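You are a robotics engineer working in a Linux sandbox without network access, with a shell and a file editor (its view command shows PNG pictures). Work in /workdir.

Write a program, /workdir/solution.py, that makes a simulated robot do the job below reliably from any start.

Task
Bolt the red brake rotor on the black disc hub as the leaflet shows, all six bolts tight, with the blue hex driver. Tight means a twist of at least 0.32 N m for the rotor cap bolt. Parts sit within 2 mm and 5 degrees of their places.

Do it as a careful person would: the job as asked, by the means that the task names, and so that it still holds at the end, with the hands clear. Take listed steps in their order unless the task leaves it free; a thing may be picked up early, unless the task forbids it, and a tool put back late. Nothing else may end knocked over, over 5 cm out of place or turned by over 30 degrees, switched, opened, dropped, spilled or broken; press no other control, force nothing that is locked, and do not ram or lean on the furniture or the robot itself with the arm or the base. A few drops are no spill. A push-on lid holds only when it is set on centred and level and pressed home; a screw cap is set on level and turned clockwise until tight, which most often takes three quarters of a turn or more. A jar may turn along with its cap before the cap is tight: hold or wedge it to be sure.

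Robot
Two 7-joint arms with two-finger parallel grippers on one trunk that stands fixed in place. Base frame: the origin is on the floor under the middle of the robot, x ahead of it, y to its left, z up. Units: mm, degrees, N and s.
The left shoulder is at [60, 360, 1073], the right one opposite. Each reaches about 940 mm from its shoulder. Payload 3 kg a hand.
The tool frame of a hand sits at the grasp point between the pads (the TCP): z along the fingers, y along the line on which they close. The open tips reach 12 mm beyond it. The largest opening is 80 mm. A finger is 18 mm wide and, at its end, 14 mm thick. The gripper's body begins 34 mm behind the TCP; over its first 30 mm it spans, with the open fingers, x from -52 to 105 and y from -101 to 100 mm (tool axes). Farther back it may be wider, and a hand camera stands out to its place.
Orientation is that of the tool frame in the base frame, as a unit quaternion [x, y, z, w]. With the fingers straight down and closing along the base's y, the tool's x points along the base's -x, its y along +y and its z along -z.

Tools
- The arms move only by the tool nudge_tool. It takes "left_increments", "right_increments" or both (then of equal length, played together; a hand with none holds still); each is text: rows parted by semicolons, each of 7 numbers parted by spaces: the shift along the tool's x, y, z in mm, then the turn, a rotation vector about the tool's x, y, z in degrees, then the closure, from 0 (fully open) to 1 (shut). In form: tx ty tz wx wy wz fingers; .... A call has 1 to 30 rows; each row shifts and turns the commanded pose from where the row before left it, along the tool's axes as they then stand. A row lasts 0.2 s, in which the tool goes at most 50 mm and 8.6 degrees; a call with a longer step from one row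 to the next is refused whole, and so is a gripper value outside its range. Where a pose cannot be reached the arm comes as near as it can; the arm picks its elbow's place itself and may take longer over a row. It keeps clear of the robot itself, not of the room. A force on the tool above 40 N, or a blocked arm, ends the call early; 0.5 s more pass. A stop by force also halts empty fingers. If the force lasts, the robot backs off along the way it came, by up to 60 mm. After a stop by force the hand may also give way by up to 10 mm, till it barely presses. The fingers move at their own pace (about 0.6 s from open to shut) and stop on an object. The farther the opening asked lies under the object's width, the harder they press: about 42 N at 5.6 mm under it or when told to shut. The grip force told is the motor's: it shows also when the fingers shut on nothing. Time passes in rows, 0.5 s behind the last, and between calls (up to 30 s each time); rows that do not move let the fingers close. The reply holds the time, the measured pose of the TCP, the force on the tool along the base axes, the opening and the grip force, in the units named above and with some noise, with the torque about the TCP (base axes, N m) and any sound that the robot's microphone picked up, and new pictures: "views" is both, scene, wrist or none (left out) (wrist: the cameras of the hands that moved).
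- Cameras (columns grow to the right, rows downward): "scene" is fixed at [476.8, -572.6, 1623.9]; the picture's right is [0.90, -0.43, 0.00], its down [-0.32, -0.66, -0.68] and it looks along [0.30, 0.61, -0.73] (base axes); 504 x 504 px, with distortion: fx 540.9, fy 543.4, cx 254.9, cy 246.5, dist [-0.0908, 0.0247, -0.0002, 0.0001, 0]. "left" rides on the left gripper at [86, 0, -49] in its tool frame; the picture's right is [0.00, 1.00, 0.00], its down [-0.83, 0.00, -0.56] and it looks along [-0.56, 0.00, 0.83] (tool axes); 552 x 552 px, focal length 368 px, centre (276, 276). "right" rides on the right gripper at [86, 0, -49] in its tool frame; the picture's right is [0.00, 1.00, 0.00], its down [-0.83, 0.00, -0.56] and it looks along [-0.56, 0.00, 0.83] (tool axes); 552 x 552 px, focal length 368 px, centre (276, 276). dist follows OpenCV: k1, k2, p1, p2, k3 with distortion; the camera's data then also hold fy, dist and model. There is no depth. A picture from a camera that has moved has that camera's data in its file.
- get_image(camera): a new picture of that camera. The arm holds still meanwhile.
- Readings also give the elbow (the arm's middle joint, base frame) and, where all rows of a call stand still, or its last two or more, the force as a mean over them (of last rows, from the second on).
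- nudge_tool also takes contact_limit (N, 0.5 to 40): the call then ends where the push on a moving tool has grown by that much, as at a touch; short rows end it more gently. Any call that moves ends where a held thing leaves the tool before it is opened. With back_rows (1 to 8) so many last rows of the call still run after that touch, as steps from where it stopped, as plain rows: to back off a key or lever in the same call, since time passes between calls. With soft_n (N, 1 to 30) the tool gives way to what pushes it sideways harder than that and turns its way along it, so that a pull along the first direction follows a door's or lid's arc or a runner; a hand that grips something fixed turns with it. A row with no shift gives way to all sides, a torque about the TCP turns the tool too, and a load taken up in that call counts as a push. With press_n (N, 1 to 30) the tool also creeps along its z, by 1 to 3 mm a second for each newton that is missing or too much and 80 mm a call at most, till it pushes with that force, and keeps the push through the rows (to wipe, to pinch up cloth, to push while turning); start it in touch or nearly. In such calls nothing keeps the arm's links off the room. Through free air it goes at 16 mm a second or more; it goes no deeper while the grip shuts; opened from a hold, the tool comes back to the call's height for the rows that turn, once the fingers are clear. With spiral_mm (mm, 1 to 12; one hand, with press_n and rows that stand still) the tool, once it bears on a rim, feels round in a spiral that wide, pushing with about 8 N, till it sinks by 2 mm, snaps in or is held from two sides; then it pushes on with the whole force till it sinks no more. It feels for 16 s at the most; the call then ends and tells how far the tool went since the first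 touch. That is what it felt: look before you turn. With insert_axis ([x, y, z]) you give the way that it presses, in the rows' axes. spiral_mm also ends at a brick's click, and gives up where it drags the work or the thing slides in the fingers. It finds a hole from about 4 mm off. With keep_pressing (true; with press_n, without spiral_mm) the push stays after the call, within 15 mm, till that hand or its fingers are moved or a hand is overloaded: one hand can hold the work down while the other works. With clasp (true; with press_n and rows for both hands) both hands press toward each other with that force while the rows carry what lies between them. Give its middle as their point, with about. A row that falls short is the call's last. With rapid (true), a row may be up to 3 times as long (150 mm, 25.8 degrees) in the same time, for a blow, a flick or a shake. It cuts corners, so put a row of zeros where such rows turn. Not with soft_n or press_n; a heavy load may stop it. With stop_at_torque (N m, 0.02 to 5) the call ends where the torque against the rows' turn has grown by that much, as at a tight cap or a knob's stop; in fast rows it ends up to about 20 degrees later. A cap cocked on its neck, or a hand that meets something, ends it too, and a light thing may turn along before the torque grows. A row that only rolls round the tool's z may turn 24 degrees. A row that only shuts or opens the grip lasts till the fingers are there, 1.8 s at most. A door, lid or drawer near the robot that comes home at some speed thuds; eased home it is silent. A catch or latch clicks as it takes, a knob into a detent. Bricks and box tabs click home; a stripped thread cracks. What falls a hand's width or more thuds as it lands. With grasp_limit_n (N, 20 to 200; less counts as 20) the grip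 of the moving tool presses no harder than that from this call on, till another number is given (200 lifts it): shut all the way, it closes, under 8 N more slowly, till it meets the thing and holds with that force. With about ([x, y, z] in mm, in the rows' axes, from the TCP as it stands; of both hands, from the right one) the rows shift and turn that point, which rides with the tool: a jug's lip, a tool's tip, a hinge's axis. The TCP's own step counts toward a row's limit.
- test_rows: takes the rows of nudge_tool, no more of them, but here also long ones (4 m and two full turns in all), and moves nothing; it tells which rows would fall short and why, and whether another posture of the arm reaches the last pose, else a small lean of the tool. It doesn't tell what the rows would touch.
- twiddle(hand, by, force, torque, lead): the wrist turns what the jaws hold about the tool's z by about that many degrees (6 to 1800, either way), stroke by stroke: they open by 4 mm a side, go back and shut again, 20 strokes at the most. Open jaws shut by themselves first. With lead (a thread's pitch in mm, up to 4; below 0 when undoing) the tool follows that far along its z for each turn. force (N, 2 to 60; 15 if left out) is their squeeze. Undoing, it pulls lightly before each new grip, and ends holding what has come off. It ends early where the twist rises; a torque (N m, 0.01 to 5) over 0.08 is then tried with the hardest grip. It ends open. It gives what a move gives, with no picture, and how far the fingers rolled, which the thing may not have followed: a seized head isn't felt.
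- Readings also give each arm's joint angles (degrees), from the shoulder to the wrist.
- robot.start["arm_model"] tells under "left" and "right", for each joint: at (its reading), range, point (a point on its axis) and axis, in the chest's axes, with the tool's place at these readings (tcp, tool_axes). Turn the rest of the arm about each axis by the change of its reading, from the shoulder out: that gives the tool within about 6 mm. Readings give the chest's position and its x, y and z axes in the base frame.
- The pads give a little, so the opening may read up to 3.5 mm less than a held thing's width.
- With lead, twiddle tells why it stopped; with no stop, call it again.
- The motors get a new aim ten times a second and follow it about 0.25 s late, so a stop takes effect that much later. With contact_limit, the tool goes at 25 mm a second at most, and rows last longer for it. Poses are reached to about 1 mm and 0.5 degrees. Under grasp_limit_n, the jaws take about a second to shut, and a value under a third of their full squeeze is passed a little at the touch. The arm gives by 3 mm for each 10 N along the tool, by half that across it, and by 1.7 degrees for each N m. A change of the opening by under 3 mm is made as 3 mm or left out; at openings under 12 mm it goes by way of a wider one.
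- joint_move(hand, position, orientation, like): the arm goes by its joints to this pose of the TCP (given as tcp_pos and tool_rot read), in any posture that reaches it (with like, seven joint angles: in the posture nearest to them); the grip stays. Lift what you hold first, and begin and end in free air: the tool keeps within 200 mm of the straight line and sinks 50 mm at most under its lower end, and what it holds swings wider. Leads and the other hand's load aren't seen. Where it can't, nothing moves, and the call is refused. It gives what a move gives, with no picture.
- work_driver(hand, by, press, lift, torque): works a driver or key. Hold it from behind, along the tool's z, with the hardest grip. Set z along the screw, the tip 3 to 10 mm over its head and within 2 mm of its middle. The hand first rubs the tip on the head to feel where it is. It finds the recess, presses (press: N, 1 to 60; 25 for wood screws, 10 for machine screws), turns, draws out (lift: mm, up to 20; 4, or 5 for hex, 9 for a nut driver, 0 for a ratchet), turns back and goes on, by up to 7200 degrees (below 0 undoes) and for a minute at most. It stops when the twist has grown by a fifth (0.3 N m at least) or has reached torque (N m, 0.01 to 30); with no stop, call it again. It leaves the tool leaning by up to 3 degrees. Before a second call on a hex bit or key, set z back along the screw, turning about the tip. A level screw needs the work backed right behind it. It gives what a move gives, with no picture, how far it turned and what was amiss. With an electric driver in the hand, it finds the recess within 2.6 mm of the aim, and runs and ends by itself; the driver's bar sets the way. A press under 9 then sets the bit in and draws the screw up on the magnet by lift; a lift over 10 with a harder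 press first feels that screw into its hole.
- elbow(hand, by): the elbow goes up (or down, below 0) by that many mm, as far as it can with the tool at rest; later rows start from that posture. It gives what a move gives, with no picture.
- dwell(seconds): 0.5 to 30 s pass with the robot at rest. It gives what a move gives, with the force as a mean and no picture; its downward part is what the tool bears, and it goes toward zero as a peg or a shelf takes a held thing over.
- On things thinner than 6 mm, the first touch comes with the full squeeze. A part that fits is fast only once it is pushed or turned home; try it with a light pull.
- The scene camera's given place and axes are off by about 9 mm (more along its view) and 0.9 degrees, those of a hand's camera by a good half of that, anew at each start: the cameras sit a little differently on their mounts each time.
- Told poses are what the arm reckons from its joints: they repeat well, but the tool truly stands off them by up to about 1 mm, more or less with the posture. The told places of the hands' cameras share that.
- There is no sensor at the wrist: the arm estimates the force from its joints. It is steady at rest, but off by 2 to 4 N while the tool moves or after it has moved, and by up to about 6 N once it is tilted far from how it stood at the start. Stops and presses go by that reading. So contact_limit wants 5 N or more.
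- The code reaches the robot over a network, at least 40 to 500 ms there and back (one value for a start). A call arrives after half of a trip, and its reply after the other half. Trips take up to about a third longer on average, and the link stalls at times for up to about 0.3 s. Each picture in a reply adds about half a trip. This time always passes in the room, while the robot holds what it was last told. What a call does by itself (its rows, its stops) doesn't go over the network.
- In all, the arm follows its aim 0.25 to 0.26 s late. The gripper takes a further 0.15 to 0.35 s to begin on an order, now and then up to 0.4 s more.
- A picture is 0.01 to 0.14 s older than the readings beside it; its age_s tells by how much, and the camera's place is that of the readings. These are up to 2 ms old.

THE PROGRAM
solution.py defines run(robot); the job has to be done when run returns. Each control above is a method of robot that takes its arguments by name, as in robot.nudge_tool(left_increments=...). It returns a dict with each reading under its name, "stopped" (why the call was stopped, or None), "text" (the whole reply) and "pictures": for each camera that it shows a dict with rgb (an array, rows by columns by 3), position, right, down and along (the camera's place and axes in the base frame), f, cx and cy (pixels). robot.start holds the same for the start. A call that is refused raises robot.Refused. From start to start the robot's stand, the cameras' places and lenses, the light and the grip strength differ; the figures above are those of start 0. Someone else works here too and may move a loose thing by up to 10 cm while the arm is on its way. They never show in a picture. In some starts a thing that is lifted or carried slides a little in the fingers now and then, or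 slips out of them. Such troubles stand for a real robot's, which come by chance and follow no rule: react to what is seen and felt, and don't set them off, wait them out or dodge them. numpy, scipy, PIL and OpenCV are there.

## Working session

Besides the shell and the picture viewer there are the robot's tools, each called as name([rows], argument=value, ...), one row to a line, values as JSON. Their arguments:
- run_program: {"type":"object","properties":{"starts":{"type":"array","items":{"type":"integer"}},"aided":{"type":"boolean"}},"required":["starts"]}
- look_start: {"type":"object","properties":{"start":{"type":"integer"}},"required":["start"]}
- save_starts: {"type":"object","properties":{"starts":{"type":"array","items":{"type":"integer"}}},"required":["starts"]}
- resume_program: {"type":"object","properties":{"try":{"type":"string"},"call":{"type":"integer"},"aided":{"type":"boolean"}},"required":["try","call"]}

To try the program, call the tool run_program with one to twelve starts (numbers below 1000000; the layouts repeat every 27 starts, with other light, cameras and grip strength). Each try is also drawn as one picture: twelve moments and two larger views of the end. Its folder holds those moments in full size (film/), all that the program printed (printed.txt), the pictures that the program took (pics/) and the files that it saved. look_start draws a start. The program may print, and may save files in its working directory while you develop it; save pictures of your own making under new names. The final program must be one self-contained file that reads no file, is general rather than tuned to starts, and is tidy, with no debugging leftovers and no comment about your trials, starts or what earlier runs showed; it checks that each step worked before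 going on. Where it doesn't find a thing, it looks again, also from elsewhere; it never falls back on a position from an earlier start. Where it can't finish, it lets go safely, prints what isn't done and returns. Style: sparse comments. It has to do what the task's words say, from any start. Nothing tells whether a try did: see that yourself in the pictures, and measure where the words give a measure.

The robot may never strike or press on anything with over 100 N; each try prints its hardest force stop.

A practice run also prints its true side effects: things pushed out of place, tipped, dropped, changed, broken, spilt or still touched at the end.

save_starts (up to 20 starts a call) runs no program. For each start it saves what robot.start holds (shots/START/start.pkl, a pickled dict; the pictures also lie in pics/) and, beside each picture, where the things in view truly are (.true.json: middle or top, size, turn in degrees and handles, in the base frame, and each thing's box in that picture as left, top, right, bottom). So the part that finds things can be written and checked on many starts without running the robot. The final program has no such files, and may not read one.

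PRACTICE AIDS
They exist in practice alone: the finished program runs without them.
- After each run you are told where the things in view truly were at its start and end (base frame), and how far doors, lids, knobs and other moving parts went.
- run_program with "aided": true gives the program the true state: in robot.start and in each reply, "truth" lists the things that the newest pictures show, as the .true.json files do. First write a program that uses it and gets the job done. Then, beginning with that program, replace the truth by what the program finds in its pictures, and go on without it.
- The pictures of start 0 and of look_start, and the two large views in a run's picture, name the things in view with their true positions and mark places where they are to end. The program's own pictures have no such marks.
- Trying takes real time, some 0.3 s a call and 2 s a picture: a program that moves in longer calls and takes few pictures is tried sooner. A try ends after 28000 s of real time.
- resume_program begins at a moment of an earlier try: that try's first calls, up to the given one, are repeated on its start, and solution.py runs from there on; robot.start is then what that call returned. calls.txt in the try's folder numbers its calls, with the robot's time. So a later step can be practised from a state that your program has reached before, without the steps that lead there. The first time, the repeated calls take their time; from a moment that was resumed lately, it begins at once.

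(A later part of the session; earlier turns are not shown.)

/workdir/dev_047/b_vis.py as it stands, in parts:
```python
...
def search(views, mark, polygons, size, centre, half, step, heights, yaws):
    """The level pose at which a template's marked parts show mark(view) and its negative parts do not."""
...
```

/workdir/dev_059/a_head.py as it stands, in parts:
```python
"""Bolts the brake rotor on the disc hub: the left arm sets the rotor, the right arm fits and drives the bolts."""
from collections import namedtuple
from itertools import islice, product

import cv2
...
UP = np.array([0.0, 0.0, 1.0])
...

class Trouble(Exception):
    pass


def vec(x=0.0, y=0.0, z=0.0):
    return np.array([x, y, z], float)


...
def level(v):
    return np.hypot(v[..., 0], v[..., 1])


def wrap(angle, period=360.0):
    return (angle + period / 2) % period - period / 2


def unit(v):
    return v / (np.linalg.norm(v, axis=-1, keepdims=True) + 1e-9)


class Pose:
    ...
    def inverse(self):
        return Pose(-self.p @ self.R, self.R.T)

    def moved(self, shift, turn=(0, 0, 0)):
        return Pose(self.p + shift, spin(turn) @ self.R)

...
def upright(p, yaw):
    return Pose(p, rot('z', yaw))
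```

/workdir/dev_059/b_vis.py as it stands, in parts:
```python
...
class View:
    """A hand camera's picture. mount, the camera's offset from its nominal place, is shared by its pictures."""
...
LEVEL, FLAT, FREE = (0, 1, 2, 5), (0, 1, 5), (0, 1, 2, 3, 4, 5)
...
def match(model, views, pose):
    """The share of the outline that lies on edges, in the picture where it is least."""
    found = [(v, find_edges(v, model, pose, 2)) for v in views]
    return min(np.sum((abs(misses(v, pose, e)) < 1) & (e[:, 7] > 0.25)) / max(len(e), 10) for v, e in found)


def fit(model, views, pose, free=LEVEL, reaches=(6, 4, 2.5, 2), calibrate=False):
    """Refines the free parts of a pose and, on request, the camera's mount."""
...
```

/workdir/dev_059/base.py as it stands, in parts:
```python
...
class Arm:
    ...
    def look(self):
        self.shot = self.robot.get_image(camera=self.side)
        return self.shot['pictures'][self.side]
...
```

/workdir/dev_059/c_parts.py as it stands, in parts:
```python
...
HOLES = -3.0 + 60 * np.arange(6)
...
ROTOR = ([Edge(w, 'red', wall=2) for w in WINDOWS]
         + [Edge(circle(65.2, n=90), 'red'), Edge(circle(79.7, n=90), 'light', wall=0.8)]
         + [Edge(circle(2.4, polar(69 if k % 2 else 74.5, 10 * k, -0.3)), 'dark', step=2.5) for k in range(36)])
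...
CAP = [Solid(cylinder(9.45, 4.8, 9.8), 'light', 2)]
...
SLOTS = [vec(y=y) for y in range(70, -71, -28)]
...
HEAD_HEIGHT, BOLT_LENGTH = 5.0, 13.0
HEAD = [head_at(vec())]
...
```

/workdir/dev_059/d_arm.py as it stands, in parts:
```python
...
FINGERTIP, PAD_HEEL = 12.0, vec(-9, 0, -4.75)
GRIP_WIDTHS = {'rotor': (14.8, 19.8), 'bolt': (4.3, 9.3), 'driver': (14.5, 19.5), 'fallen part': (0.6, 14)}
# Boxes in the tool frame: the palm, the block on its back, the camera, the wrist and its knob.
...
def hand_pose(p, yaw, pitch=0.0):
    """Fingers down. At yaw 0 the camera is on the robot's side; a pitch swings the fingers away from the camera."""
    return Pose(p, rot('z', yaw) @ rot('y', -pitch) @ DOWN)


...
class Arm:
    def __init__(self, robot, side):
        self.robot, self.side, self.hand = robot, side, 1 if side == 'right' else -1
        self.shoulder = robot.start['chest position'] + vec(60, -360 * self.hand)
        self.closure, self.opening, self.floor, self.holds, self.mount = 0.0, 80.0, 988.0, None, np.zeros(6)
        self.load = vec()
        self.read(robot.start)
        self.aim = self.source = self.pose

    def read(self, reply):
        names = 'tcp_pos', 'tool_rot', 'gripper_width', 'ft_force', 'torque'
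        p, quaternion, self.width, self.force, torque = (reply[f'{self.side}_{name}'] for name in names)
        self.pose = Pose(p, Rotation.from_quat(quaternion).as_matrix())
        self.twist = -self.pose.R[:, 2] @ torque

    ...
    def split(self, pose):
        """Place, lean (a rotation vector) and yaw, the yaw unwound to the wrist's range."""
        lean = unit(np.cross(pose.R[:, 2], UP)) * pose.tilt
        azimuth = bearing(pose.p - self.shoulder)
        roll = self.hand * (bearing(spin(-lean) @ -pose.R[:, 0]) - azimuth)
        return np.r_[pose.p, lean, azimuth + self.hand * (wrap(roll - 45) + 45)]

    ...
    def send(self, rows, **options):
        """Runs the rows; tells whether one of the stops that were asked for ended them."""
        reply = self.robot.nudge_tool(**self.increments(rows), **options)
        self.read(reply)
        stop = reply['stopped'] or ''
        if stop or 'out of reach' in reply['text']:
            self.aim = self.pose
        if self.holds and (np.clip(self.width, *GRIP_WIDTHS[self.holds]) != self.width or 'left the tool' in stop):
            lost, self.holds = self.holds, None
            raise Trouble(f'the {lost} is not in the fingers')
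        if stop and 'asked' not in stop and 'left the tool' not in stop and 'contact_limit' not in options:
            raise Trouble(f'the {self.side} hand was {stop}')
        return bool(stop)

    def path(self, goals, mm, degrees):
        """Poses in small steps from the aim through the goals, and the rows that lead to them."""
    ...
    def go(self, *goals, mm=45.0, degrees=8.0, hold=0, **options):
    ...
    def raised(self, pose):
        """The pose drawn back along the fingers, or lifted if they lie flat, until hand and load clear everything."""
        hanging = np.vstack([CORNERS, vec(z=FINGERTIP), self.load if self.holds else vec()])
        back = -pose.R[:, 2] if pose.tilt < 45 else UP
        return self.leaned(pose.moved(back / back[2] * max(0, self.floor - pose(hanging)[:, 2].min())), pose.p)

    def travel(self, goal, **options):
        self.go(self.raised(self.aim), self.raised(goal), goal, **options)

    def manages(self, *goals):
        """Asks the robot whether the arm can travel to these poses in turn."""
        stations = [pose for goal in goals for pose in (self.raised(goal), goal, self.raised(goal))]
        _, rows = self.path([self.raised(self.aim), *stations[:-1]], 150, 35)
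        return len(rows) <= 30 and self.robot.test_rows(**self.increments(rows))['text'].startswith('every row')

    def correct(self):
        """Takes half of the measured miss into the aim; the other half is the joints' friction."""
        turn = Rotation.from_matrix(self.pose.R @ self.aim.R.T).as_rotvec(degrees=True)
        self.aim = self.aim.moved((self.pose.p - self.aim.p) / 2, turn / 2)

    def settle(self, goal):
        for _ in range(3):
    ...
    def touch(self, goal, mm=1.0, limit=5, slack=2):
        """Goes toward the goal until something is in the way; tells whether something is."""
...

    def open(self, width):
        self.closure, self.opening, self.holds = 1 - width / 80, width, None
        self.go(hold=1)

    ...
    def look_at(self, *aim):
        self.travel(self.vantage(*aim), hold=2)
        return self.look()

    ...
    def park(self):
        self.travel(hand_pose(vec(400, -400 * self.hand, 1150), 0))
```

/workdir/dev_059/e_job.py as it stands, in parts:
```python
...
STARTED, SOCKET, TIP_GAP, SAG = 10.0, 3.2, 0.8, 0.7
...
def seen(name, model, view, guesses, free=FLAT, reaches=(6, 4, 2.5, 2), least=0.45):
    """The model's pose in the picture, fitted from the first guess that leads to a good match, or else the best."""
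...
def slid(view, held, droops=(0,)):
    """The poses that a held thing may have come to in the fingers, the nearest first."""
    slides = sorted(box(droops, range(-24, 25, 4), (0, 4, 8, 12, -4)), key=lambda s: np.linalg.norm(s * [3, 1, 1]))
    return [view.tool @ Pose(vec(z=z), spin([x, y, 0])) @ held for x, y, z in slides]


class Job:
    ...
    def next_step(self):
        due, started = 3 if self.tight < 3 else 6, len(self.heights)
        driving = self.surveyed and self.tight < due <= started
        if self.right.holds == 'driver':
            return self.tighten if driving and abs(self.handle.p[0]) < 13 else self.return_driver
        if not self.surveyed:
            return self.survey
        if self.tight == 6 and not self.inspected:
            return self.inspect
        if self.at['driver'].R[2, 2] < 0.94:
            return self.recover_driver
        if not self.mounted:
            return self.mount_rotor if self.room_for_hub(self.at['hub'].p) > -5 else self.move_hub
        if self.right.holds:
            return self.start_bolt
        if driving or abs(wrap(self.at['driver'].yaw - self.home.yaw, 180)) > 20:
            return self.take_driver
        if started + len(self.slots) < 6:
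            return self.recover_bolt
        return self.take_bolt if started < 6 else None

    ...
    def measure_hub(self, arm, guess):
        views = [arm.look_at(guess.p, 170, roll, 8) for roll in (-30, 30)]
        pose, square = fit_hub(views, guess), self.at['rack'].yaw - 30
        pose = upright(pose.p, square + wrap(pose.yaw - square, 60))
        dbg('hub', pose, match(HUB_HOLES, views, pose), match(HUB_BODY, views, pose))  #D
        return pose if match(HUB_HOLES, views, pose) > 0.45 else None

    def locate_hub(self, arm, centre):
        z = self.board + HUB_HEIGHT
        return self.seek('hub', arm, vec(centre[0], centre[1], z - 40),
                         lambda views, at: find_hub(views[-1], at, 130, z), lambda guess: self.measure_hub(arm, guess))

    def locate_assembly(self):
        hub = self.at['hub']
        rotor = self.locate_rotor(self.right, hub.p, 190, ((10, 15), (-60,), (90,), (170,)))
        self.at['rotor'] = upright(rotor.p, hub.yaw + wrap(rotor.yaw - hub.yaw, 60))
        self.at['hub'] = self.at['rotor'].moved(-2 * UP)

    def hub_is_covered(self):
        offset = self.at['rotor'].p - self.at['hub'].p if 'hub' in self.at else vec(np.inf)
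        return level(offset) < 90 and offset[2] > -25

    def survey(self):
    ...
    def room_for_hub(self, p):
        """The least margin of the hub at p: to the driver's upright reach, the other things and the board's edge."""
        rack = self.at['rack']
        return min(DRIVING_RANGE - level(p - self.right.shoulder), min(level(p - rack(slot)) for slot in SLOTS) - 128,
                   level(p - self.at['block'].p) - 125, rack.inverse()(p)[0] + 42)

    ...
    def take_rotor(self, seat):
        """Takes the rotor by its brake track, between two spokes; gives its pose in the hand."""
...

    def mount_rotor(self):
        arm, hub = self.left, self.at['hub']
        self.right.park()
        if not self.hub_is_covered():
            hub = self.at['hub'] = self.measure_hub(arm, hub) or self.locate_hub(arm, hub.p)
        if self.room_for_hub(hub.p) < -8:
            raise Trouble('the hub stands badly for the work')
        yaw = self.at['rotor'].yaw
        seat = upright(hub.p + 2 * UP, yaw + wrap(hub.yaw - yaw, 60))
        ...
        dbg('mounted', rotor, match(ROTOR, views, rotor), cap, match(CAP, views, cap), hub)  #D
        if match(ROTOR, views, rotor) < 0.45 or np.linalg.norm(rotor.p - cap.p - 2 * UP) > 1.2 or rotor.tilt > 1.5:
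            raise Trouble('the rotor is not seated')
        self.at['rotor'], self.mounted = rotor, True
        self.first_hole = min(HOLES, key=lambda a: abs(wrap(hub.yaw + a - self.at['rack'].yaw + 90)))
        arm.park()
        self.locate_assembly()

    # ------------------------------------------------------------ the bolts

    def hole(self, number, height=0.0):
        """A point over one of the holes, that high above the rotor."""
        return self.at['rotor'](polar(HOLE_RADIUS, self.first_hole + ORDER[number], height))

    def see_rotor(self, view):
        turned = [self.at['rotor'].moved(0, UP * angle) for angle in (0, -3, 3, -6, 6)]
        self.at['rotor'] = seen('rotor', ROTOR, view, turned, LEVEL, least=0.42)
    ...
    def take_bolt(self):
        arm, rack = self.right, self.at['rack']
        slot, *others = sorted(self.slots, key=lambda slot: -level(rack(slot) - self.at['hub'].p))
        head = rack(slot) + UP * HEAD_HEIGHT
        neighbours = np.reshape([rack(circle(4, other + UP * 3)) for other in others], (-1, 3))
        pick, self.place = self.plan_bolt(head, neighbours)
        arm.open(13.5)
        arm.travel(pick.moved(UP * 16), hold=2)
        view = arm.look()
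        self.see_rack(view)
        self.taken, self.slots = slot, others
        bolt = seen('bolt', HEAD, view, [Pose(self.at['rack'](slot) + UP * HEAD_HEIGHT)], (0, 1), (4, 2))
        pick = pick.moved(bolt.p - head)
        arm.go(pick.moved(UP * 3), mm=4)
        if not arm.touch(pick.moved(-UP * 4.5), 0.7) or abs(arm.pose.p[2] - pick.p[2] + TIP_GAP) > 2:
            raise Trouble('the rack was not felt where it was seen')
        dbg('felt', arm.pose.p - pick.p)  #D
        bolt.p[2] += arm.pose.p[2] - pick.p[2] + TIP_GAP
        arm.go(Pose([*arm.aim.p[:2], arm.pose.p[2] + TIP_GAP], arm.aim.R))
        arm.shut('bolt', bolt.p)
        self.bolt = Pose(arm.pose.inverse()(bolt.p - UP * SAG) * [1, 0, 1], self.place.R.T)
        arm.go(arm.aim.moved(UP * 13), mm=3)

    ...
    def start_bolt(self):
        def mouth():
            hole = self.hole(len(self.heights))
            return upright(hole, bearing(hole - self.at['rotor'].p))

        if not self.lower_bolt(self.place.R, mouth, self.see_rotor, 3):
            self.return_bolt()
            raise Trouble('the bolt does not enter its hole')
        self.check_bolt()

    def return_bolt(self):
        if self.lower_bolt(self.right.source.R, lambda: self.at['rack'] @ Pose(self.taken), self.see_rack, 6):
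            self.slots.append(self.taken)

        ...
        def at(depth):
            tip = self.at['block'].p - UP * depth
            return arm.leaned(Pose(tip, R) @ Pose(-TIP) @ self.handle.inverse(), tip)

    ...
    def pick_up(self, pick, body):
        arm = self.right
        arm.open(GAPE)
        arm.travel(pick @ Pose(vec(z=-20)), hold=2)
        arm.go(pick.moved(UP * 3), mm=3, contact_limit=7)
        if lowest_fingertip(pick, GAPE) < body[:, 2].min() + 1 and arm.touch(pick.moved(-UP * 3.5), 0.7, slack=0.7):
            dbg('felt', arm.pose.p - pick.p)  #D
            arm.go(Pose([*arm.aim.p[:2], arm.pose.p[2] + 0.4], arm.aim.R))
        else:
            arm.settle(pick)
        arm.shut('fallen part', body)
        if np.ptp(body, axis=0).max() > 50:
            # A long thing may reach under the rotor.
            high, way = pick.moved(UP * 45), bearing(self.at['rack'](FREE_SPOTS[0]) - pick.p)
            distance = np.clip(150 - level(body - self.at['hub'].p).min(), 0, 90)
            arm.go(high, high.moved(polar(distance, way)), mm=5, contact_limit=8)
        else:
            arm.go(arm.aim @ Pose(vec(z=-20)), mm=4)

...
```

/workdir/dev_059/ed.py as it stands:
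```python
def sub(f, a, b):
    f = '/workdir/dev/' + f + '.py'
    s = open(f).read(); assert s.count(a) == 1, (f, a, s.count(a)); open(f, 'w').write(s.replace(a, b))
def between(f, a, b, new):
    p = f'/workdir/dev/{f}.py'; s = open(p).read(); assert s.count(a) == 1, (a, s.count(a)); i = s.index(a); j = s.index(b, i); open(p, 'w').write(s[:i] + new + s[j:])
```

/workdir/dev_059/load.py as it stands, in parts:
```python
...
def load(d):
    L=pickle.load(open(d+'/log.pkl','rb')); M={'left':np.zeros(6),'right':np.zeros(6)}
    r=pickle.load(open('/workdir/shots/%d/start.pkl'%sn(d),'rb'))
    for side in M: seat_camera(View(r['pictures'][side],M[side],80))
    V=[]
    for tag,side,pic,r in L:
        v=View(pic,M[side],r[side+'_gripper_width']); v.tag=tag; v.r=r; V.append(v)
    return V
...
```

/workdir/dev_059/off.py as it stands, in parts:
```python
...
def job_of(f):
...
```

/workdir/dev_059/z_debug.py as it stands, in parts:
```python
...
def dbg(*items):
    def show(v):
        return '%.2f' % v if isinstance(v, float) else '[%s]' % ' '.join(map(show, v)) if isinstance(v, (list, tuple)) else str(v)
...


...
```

```bash
cd /workdir; cat dev/ed.py; cat > /tmp/e1.py <<'EOF'
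exec(open('/workdir/dev/ed.py').read())
sub('a_head', '''class Trouble(Exception):
    pass
''', '''class Trouble(Exception):
    pass


class Stuck(Trouble):
    pass
''')
sub('d_arm', "'fallen part': (0.6, 14)}", "'fallen part': (0.6, 22)}")
sub('d_arm', '''        lean = unit(np.cross(pose.R[:, 2], UP)) * pose.tilt
''', '''        lean = unit(np.cross(pose.R[:, 2], UP)) * np.degrees(np.arccos(np.clip(-pose.R[2, 2], -1, 1)))
''')
sub('d_arm', '''        stop = reply['stopped'] or ''
        if stop or 'out of reach' in reply['text']:
            self.aim = self.pose
''', '''        stop, short = reply['stopped'] or '', 'out of reach' in reply['text']
        if stop or short:
            self.aim = self.pose
''')
sub('d_arm', '''            raise Trouble(f'the {self.side} hand was {stop}')
''', '''            raise Trouble(f'the {self.side} hand was {stop}')
        if short:
            raise Stuck(f'the {self.side} arm falls short')
''')
sub('d_arm', '''    def travel(self, goal, **options):
        self.go(self.raised(self.aim), self.raised(goal), goal, **options)
''', '''    def travel(self, goal, **options):
        try:
            self.go(self.raised(self.aim), self.raised(goal), goal, **options)
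        except Stuck:
            self.unwind()
            self.go(self.raised(goal), goal, **options)

    def unwind(self):
        """Rises as far as it can, then goes by its joints to the parking place, in the posture that it began with."""
        with suppress(Stuck):
            self.go(self.raised(self.aim), self.raised(self.aim).moved(UP * 60), mm=10)
        self.read(self.robot.joint_move(hand=self.side, position=self.parking.p.tolist(), orientation=[0, 1, 0, 0],
                                        like=list(self.robot.start[f'{self.side}_joint angles'])))
        self.aim = self.pose
''')
sub('d_arm', '''        self.load = vec()
''', '''        self.load, self.parking = vec(), hand_pose(vec(400, -400 * self.hand, 1150), 0)
''')
sub('d_arm', "self.travel(hand_pose(vec(400, -400 * self.hand, 1150), 0))", "self.travel(self.parking)")
sub('a_head', "from collections import namedtuple\n", "from collections import namedtuple\nfrom contextlib import suppress\n")
sub('d_arm', '''    def open(self, width):
''', '''    def ease(self, lift=0.0):
        """Stops pressing down."""
        self.go(Pose([*self.aim.p[:2], self.pose.p[2] + lift], self.aim.R))

    def open(self, width):
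''')
sub('e_job', "arm.go(Pose([*arm.aim.p[:2], arm.pose.p[2] + TIP_GAP], arm.aim.R))", "arm.ease(TIP_GAP)")
sub('e_job', "arm.go(Pose([*arm.aim.p[:2], arm.pose.p[2] + 0.4], arm.aim.R))", "arm.ease(0.4)")

# the rotor
sub('e_job', '''        if not self.mounted:
            return self.mount_rotor if''', '''        if not self.mounted and self.hub_is_covered():
            return self.put_rotor_back
        if not self.mounted:
            return self.mount_rotor if''')
between('e_job', "    def mount_rotor(self):", "    # ------------------------------------------------------------ the bolts", '''    def carry_rotor(self, target):
        """Sets the rotor down at the target, turned as little as its six holes allow; gives the pose aimed at."""
        arm, yaw = self.left, self.at['rotor'].yaw
        seat = upright(target.p, yaw + wrap(target.yaw - yaw, 60))
        held = self.take_rotor(seat)
        arm.travel((seat @ held.inverse()).moved(UP * 30), mm=25, degrees=5, hold=2)
        for height in (6, 4.5):
            view = arm.look()
            held = view.tool.inverse() @ seen('rotor', ROTOR, view, slid(view, held, (0, -5, 5)), FREE)
            arm.go((seat @ held.inverse()).moved(UP * height), mm=3, hold=2, contact_limit=7)
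        arm.touch((seat @ held.inverse()).moved(-UP * 4), 0.6, 6)
        rest = arm.pose(held.p)[2] - seat.p[2]
        dbg('set', rest, arm.pose @ held)  #D
        if rest > 3.5:
            raise Trouble('the rotor does not come to rest')
        arm.ease()
        arm.open(27)
        arm.go(arm.aim.moved(UP * 25), mm=5)
        return seat

    def put_rotor_back(self):
        self.right.park()
        self.carry_rotor(self.at['peg'])
        self.surveyed = False

    def mount_rotor(self):
        arm, hub = self.left, self.at['hub']
        self.right.park()
        hub = self.at['hub'] = self.measure_hub(arm, hub) or self.locate_hub(arm, hub.p)
        if self.room_for_hub(hub.p) < -8:
            raise Trouble('the hub stands badly for the work')
        seat = self.carry_rotor(hub.moved(2 * UP))
        views = [arm.look_at(hub.p, 190, roll, 5) for roll in (-30, 30)]
        rotor, cap = fit(ROTOR, views, seat, FREE), fit(CAP, views, hub, (0, 1))
        dbg('mounted', rotor, match(ROTOR, views, rotor), cap, match(CAP, views, cap), hub)  #D
        turned = [fit(ROTOR, views, seat.moved(0, UP * angle)) for angle in range(-28, 29, 4)]
        best = max(turned, key=lambda pose: match(ROTOR, views, pose))
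        dbg('best', best, match(ROTOR, views, best))  #D
        if match(ROTOR, views, rotor) < 0.45 or np.linalg.norm(rotor.p - cap.p - 2 * UP) > 1.2 or rotor.tilt > 1.5:
            raise Trouble('the rotor is not seated')
        self.at['rotor'], self.mounted = rotor, True
        self.first_hole = min(HOLES, key=lambda a: abs(wrap(hub.yaw + a - self.at['rack'].yaw + 90)))
        arm.park()
        self.locate_assembly()

''')
EOF
python3 /tmp/e1.py; git diff --stat 2>/dev/null | tail -1; grep -h ' mounted ' runs/05[2-9]_*/trace.txt | awk '{print $8+0, $9, $7, $18}' | sed 's/y//g' | awk '{d=$3-$4; while(d>30)d-=60; while(d<-30)d+=60; printf "%.2f %.2f\n", $2, d}' | sort -k2 -n | awk '{printf "%s/%s ", $1, $2}'
```

```text
def sub(f, a, b):
    f = '/workdir/dev/' + f + '.py'
    s = open(f).read(); assert s.count(a) == 1, (f, a, s.count(a)); open(f, 'w').write(s.replace(a, b))
def between(f, a, b, new):
    p = f'/workdir/dev/{f}.py'; s = open(p).read(); assert s.count(a) == 1, (a, s.count(a)); i = s.index(a); j = s.index(b, i); open(p, 'w').write(s[:i] + new + s[j:])
0.82/-4.70 0.75/-1.28 0.74/-1.25 0.89/-0.97 0.93/-0.95 0.89/-0.94 0.89/-0.88 0.81/-0.80 0.87/-0.78 0.90/-0.61 0.89/-0.40 0.89/-0.27 0.76/-0.18 0.79/-0.05 0.80/0.19 0.82/0.21 0.80/0.22 0.80/0.22 0.89/0.30 0.79/0.31 0.81/0.32 0.77/0.33 0.82/0.35 0.78/0.36 0.79/0.39 0.88/0.39 0.92/0.39 0.79/0.40 0.88/0.41 0.79/0.44 0.78/0.45 0.79/0.47 0.82/0.47 0.78/0.48 0.49/0.51 0.78/0.51 0.89/0.54 0.77/0.57 0.82/0.58 0.83/0.60 0.91/0.62 0.74/0.63 0.84/0.63 0.74/0.64 0.83/0.65 0.89/0.66 0.74/0.67 0.73/0.71 0.90/0.71 0.86/0.72 0.77/0.80 0.73/0.86 0.89/0.87 0.93/0.92 0.85/0.94 0.90/1.01 0.85/1.02 0.78/1.06 0.79/1.14 0.91/1.24 0.92/1.24 0.83/1.25 0.75/1.35 0.87/1.37 0.76/1.46 0.90/1.53 0.92/1.59 0.42/2.19 0.85/2.56 0.84/3.03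 0.85/16.09 
```

```bash
cd /workdir; cat > dev/t100.py <<'EOF'
exec(open('/workdir/dev/off.py').read())
import time
def view_of(run, n):
    d = pickle.load(open(f'{run}/v{n:03d}.pkl', 'rb'))
    return View(d['picture'], d['tcp'], d['mount'], d['width'])
for run in sorted(glob.glob('runs/05[2-9]_*')):
    try: lines = open(run + '/trace.txt').read().split('\n')
    except FileNotFoundError: continue
    for i, l in enumerate(lines):
        if ' mounted ' in l:
            ns = [int(re.search(r' look (\d+) ', k).group(1)) for k in lines[:i] if ' look ' in k][-2:]
            views = [view_of(run, n) for n in ns]
            P = re.findall(r'<[^>]*>', l); rotor, cap, hub = map(pose_of, P)
            seat = hub.moved(2 * UP)
            t = time.time()
            local = fit(ROTOR, views, seat, FREE)
            turned = [fit(ROTOR, views, seat.moved(0, UP * a)) for a in range(-30, 30, 5)]
            best = max(turned, key=lambda p: match(ROTOR, views, p))
            best = fit(ROTOR, views, best, FREE)
            if abs(wrap(best.yaw - hub.yaw, 60)) > 1.2 or match(ROTOR, views, local) < 0.7:
                print(run, 'local %.2f %.2f' % (match(ROTOR, views, local), wrap(local.yaw - hub.yaw, 60)), 'best %.2f %.2f' % (match(ROTOR, views, best), wrap(best.yaw - hub.yaw, 60)), 'cap', cap.p - hub.p, best.p - cap.p, 't %.1f' % (time.time() - t), flush=True)
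EOF
python3 dev/t100.py
```

```text
runs/052_start192 local 0.42 1.71 best 0.78 8.18 cap [-0.95  0.44  0.  ] [ 0.25 -0.26  1.65] t 1.3
runs/055_start180 local 0.84 2.55 best 0.84 2.55 cap [-0.01  0.01  0.  ] [-0.03  0.22  2.11] t 1.2
runs/059_start214 local 0.49 -0.08 best 0.92 13.05 cap [-0.11  1.52  0.  ] [-0.45  0.71  2.74] t 1.2
```

```bash
cd /workdir; cat > /tmp/e2.py <<'EOF'
exec(open('/workdir/dev/ed.py').read())
between('e_job', "        rotor, cap = fit(ROTOR, views, seat, FREE), fit(CAP, views, hub, (0, 1))", "        self.at['rotor'], self.mounted = rotor, True", '''        turned = [fit(ROTOR, views, seat.moved(0, UP * angle)) for angle in range(-30, 30, 5)]
        rotor = fit(ROTOR, views, max(turned, key=lambda pose: match(ROTOR, views, pose)), FREE)
        cap = fit(CAP, views, hub, (0, 1))
        dbg('mounted', rotor, match(ROTOR, views, rotor), cap, match(CAP, views, cap), hub)  #D
        if match(ROTOR, views, rotor) < 0.45 or np.linalg.norm(rotor.p - cap.p - 2 * UP) > 1.2 or rotor.tilt > 1.5:
            raise Trouble('the rotor is not seated')
        if abs(wrap(rotor.yaw - hub.yaw, 60)) > 2:
            raise Trouble('the rotor has turned off the holes')
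''')
sub('e_job', '''            self.return_bolt()
            raise Trouble('the bolt does not enter its hole')
''', '''            self.return_bolt()
            self.mounted = bool(self.heights)
            raise Trouble('the bolt does not enter its hole')
''')
EOF
python3 /tmp/e2.py
cat > dev/t101.py <<'EOF'
exec(open('/workdir/dev/off.py').read())
def view_of(run, n):
    d = pickle.load(open(f'{run}/v{n:03d}.pkl', 'rb'))
    v = View(d['picture'], d['tcp'], d['mount'], d['width']); v.where = d['where']; return v
# heads in the rack, seen in the surveys' three rack views
for run in sorted(glob.glob('runs/05[5-9]_*')):
    try: lines = open(run + '/trace.txt').read().split('\n')
    except FileNotFoundError: continue
    states = sorted(glob.glob(run + '/state_*survey.pkl'))
    k = 0
    for i, l in enumerate(lines):
        if l[12:].startswith('rack <'):
            call = int(l[:4])
            st = [s for s in states if int(s.split('state_')[1][:4]) >= call]
            if not st: continue
            job = job_of(st[0])
            k += 1
            if k > 3 or (k == 1 and len(states) == 1): continue
            ns = [int(re.search(r' look (\d+) ', q).group(1)) for q in lines[:i] if ' look ' in q][-3:]
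            views = [view_of(run, n) for n in ns]
            for v in views: v.mount = job.right.mount
            out = []
            for slot in SLOTS:
                head = Pose(job.at['rack'](slot) + UP * HEAD_HEIGHT)
                p = fit(HEAD, views, head, (0, 1), (3, 2))
                full = any(level(slot - s) < 1 for s in job.slots)
                out.append('%s%s %.1f' % ('F' if full else 'e', '/'.join('%.1f' % match(HEAD, [v], p) for v in views), level(p.p - head.p)))
            print(run[5:], call, ' | '.join(out), flush=True)
EOF
python3 dev/t101.py
```

```text
055_start175 25 F0.9/1.0/1.0 0.2 | F1.0/1.0/1.0 0.1 | F1.0/0.9/1.0 0.1 | F1.0/1.0/1.0 0.1 | F1.0/0.9/1.0 0.1 | F1.0/1.0/1.0 0.0
055_start175 95 F1.0/0.9/0.9 0.1 | F1.0/0.9/0.9 0.1 | F1.0/0.9/1.0 0.1 | F1.0/0.9/1.0 0.1 | F1.0/1.0/1.0 0.1 | F1.0/0.9/1.0 0.0
055_start175 247 F1.0/0.9/1.0 0.2 | F1.0/1.0/1.0 0.1 | F1.0/1.0/1.0 0.0 | e0.3/0.2/0.0 0.7 | e0.3/0.2/0.0 0.9 | e0.3/0.3/0.0 1.2
055_start176 25 F1.0/1.0/1.0 0.1 | F1.0/0.9/1.0 0.1 | F1.0/1.0/1.0 0.0 | F1.0/1.0/1.0 0.1 | F1.0/1.0/1.0 0.1 | F1.0/1.0/1.0 0.2
055_start176 185 F0.9/1.0/0.9 0.3 | F0.9/0.9/1.0 0.2 | F0.9/0.9/1.0 0.1 | e0.3/0.2/0.1 0.9 | e0.3/0.2/0.1 1.3 | e0.2/0.4/0.0 1.5
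055_start176 263 F1.0/0.9/0.9 0.2 | F0.9/1.0/1.0 0.2 | F1.0/1.0/1.0 0.1 | e0.3/0.2/0.1 0.8 | e0.3/0.2/0.0 1.0 | e0.2/0.4/0.0 0.9
055_start178 25 F1.0/1.0/0.9 0.0 | F1.0/1.0/1.0 0.1 | F1.0/1.0/1.0 0.0 | F1.0/1.0/1.0 0.1 | F1.0/0.9/1.0 0.1 | F1.0/1.0/1.0 0.1
055_start178 96 F1.0/1.0/0.9 0.0 | F1.0/0.9/1.0 0.1 | F1.0/0.9/1.0 0.1 | F1.0/1.0/1.0 0.1 | F1.0/1.0/1.0 0.1 | F1.0/1.0/1.0 0.1
055_start178 249 F0.8/1.0/0.9 0.2 | F0.7/0.7/1.0 1.1 | F0.9/0.9/1.0 0.1 | e0.2/0.2/0.0 0.1 | e0.3/0.3/0.1 0.6 | e0.2/0.4/0.0 1.2
055_start179 25 F0.8/0.9/0.8 0.2 | F0.9/0.9/0.9 0.3 | F0.9/1.0/1.0 0.2 | F1.0/0.9/1.0 0.1 | F1.0/1.0/1.0 0.1 | F1.0/1.0/1.0 0.0
055_start179 175 F0.8/0.9/0.8 0.2 | F0.9/1.0/0.9 0.2 | F1.0/1.0/1.0 0.0 | e0.3/0.2/0.1 0.4 | e0.2/0.5/0.1 1.2 | e0.3/0.4/0.1 1.3
055_start180 25 F1.0/1.0/0.8 0.1 | F1.0/1.0/0.9 0.1 | F1.0/0.9/0.9 0.1 | F1.0/0.8/1.0 0.0 | F1.0/0.8/1.0 0.1 | F1.0/0.8/1.0 0.2
055_start180 190 F0.8/0.9/0.9 0.3 | F0.8/1.0/0.9 0.2 | F0.8/0.9/1.0 0.2 | e0.4/0.2/0.1 1.1 | e0.1/0.2/0.3 2.1 | e0.3/0.5/0.0 1.5
055_start181 25 F1.0/1.0/1.0 0.2 | F1.0/1.0/1.0 0.2 | F1.0/0.9/1.0 0.2 | F1.0/1.0/1.0 0.1 | F1.0/1.0/1.0 0.1 | F1.0/0.9/1.0 0.1
055_start181 176 F1.0/1.0/1.0 0.2 | F1.0/1.0/1.0 0.2 | F1.0/0.9/1.0 0.2 | e0.2/0.2/0.1 0.6 | e0.3/0.3/0.0 0.9 | e0.3/0.4/0.0 0.8
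055_start183 25 F0.9/1.0/1.0 0.3 | F0.8/1.0/1.0 0.2 | F1.0/1.0/1.0 0.1 | F1.0/1.0/1.0 0.2 | F1.0/1.0/1.0 0.1 | F1.0/1.0/1.0 0.1
055_start183 81 F0.7/1.0/0.8 0.2 | F0.7/1.0/0.8 0.2 | F0.7/0.8/1.0 0.2 | F0.8/0.9/1.0 0.2 | F0.8/0.9/1.0 0.3 | F0.8/0.8/1.0 0.2
055_start183 248 F0.7/1.0/0.8 0.2 | F0.8/1.0/0.9 0.3 | F0.9/0.9/1.0 0.3 | e0.4/0.2/0.1 0.9 | e0.3/0.3/0.2 1.5 | e0.3/0.3/0.0 0.8
055_start184 25 F0.9/1.0/0.9 0.1 | F0.8/1.0/1.0 0.1 | F0.9/1.0/1.0 0.1 | F1.0/1.0/1.0 0.0 | F1.0/1.0/1.0 0.0 | F1.0/1.0/1.0 0.0
055_start184 175 F0.6/0.9/0.8 0.1 | F0.7/0.9/0.8 0.1 | F0.7/0.8/1.0 0.1 | e0.2/0.2/0.1 1.2 | e0.2/0.3/0.3 1.6 | e0.1/0.3/0.3 1.7
055_start184 234 F0.7/1.0/0.8 0.1 | F0.7/0.9/0.9 0.1 | F0.8/0.8/1.0 0.2 | e0.3/0.1/0.2 1.6 | e0.1/0.3/0.4 2.2 | e0.2/0.3/0.2 2.3
056_start201 25 F0.8/1.0/1.0 0.3 | F0.8/0.9/1.0 0.3 | F1.0/0.9/1.0 0.2 | F1.0/1.0/1.0 0.3 | F1.0/0.9/1.0 0.2 | F1.0/1.0/1.0 0.2
056_start201 468 e0.2/0.2/0.2 1.2 | e0.3/0.1/0.2 1.8 | e0.2/0.1/0.2 2.5 | e0.3/0.2/0.1 0.7 | e0.2/0.3/0.1 1.9 | e0.3/0.5/0.0 1.7
056_start202 25 F0.9/1.0/1.0 0.1 | F0.9/0.9/1.0 0.1 | F1.0/0.9/1.0 0.1 | F1.0/1.0/1.0 0.1 | F1.0/1.0/1.0 0.1 | F1.0/1.0/1.0 0.1
056_start202 186 F0.7/1.0/0.9 0.1 | F0.8/1.0/0.8 0.1 | F0.9/0.9/0.9 0.1 | e0.4/0.3/0.1 1.0 | e0.3/0.3/0.1 1.8 | e0.2/0.3/0.0 1.6
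056_start202 444 e0.3/0.3/0.2 1.4 | e0.3/0.2/0.2 1.8 | e0.4/0.2/0.1 0.8 | e0.3/0.2/0.1 1.0 | e0.3/0.2/0.1 1.0 | e0.2/0.4/0.0 1.9
056_start204 25 F0.9/1.0/0.9 0.2 | F1.0/0.9/1.0 0.2 | F1.0/1.0/1.0 0.2 | F1.0/1.0/1.0 0.1 | F1.0/1.0/1.0 0.1 | F1.0/0.9/1.0 0.2
056_start204 97 F0.7/1.0/0.5 0.1 | F0.8/1.0/0.6 0.1 | F0.8/1.0/0.8 0.3 | F0.8/0.9/1.0 0.3 | F0.9/0.8/1.0 0.4 | F0.9/0.8/1.0 0.5
056_start204 147 F0.7/1.0/0.6 0.2 | F0.7/1.0/0.8 0.1 | F0.7/1.0/0.9 0.2 | F0.7/1.0/1.0 0.3 | F0.8/0.9/1.0 0.3 | F0.8/0.9/1.0 0.4
056_start207 25 F0.8/1.0/1.0 0.4 | F0.8/1.0/1.0 0.3 | F0.8/0.9/1.0 0.3 | F1.0/1.0/1.0 0.1 | F1.0/1.0/1.0 0.1 | F1.0/1.0/1.0 0.2
056_start207 95 F0.8/1.0/0.9 0.2 | F0.8/0.9/1.0 0.2 | F0.8/0.9/1.0 0.2 | F1.0/1.0/1.0 0.1 | F1.0/0.9/1.0 0.1 | F1.0/1.0/1.0 0.2
056_start209 25 F1.0/1.0/0.9 0.3 | F1.0/1.0/1.0 0.3 | F1.0/1.0/1.0 0.2 | F1.0/1.0/1.0 0.2 | F1.0/1.0/1.0 0.3 | F1.0/1.0/1.0 0.3
056_start209 416 e1.0/1.0/0.6 0.6 | e0.1/0.3/0.1 0.6 | e0.1/0.2/0.2 1.1 | e0.2/0.3/0.0 1.8 | e0.2/0.2/0.1 0.3 | e0.2/0.4/0.0 0.8
059_start213 25 F0.9/1.0/0.9 0.2 | F0.9/0.9/1.0 0.2 | F1.0/0.9/1.0 0.1 | F1.0/0.9/1.0 0.1 | F1.0/1.0/1.0 0.1 | F1.0/1.0/1.0 0.1
059_start213 211 F0.8/1.0/0.9 0.2 | F0.8/1.0/1.0 0.2 | F0.9/1.0/1.0 0.2 | e0.3/0.2/0.0 0.7 | e0.3/0.5/0.1 2.0 | e0.3/0.5/0.0 1.3
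059_start214 25 F0.9/1.0/0.8 0.2 | F1.0/0.9/0.9 0.1 | F1.0/1.0/0.9 0.1 | F1.0/0.9/1.0 0.1 | F1.0/0.8/1.0 0.2 | F1.0/0.7/1.0 0.2
059_start214 173 F1.0/0.9/0.8 0.2 | F1.0/0.8/1.0 0.1 | F1.0/0.8/1.0 0.0 | F1.0/0.8/1.0 0.1 | e0.3/0.5/0.0 1.5 | e0.3/0.4/0.0 1.1
059_start214 226 F1.0/1.0/0.9 0.1 | F1.0/0.9/1.0 0.1 | F1.0/0.9/1.0 0.1 | F1.0/1.0/1.0 0.0 | e0.2/0.4/0.0 1.8 | e0.3/0.4/0.0 0.9
059_start215 25 F1.0/1.0/0.8 0.3 | F1.0/1.0/1.0 0.2 | F1.0/0.9/1.0 0.2 | F1.0/1.0/1.0 0.1 | F1.0/1.0/1.0 0.1 | F0.9/1.0/1.0 0.1
059_start215 200 F0.9/1.0/0.8 0.1 | F1.0/1.0/1.0 0.1 | F1.0/0.9/1.0 0.1 | e0.3/0.2/0.0 1.2 | e0.2/0.5/0.0 1.4 | e0.2/0.4/0.0 1.4
059_start215 693 e0.1/0.2/0.2 1.6 | e0.2/0.1/0.2 1.9 | e0.3/0.2/0.0 0.5 | e0.4/0.2/0.0 0.7 | e0.3/0.5/0.0 1.7 | e0.3/0.4/0.0 1.2
059_start219 25 F1.0/1.0/1.0 0.1 | F1.0/1.0/1.0 0.1 | F0.9/1.0/1.0 0.1 | F1.0/1.0/1.0 0.1 | F1.0/1.0/1.0 0.1 | F1.0/1.0/1.0 0.2
059_start219 346 F0.9/1.0/1.0 0.1 | F1.0/0.9/1.0 0.1 | e0.2/0.1/0.2 2.3 | e0.2/0.2/0.0 0.6 | e0.1/0.3/0.1 2.2 | e0.2/0.4/0.0 2.1
059_start219 534 F0.8/0.8/0.7 0.2 | F1.0/1.0/0.9 0.3 | e0.5/0.5/0.4 1.5 | e0.3/0.4/0.3 2.1 | e0.2/0.2/0.3 1.2 | e0.3/0.2/0.3 1.1
```

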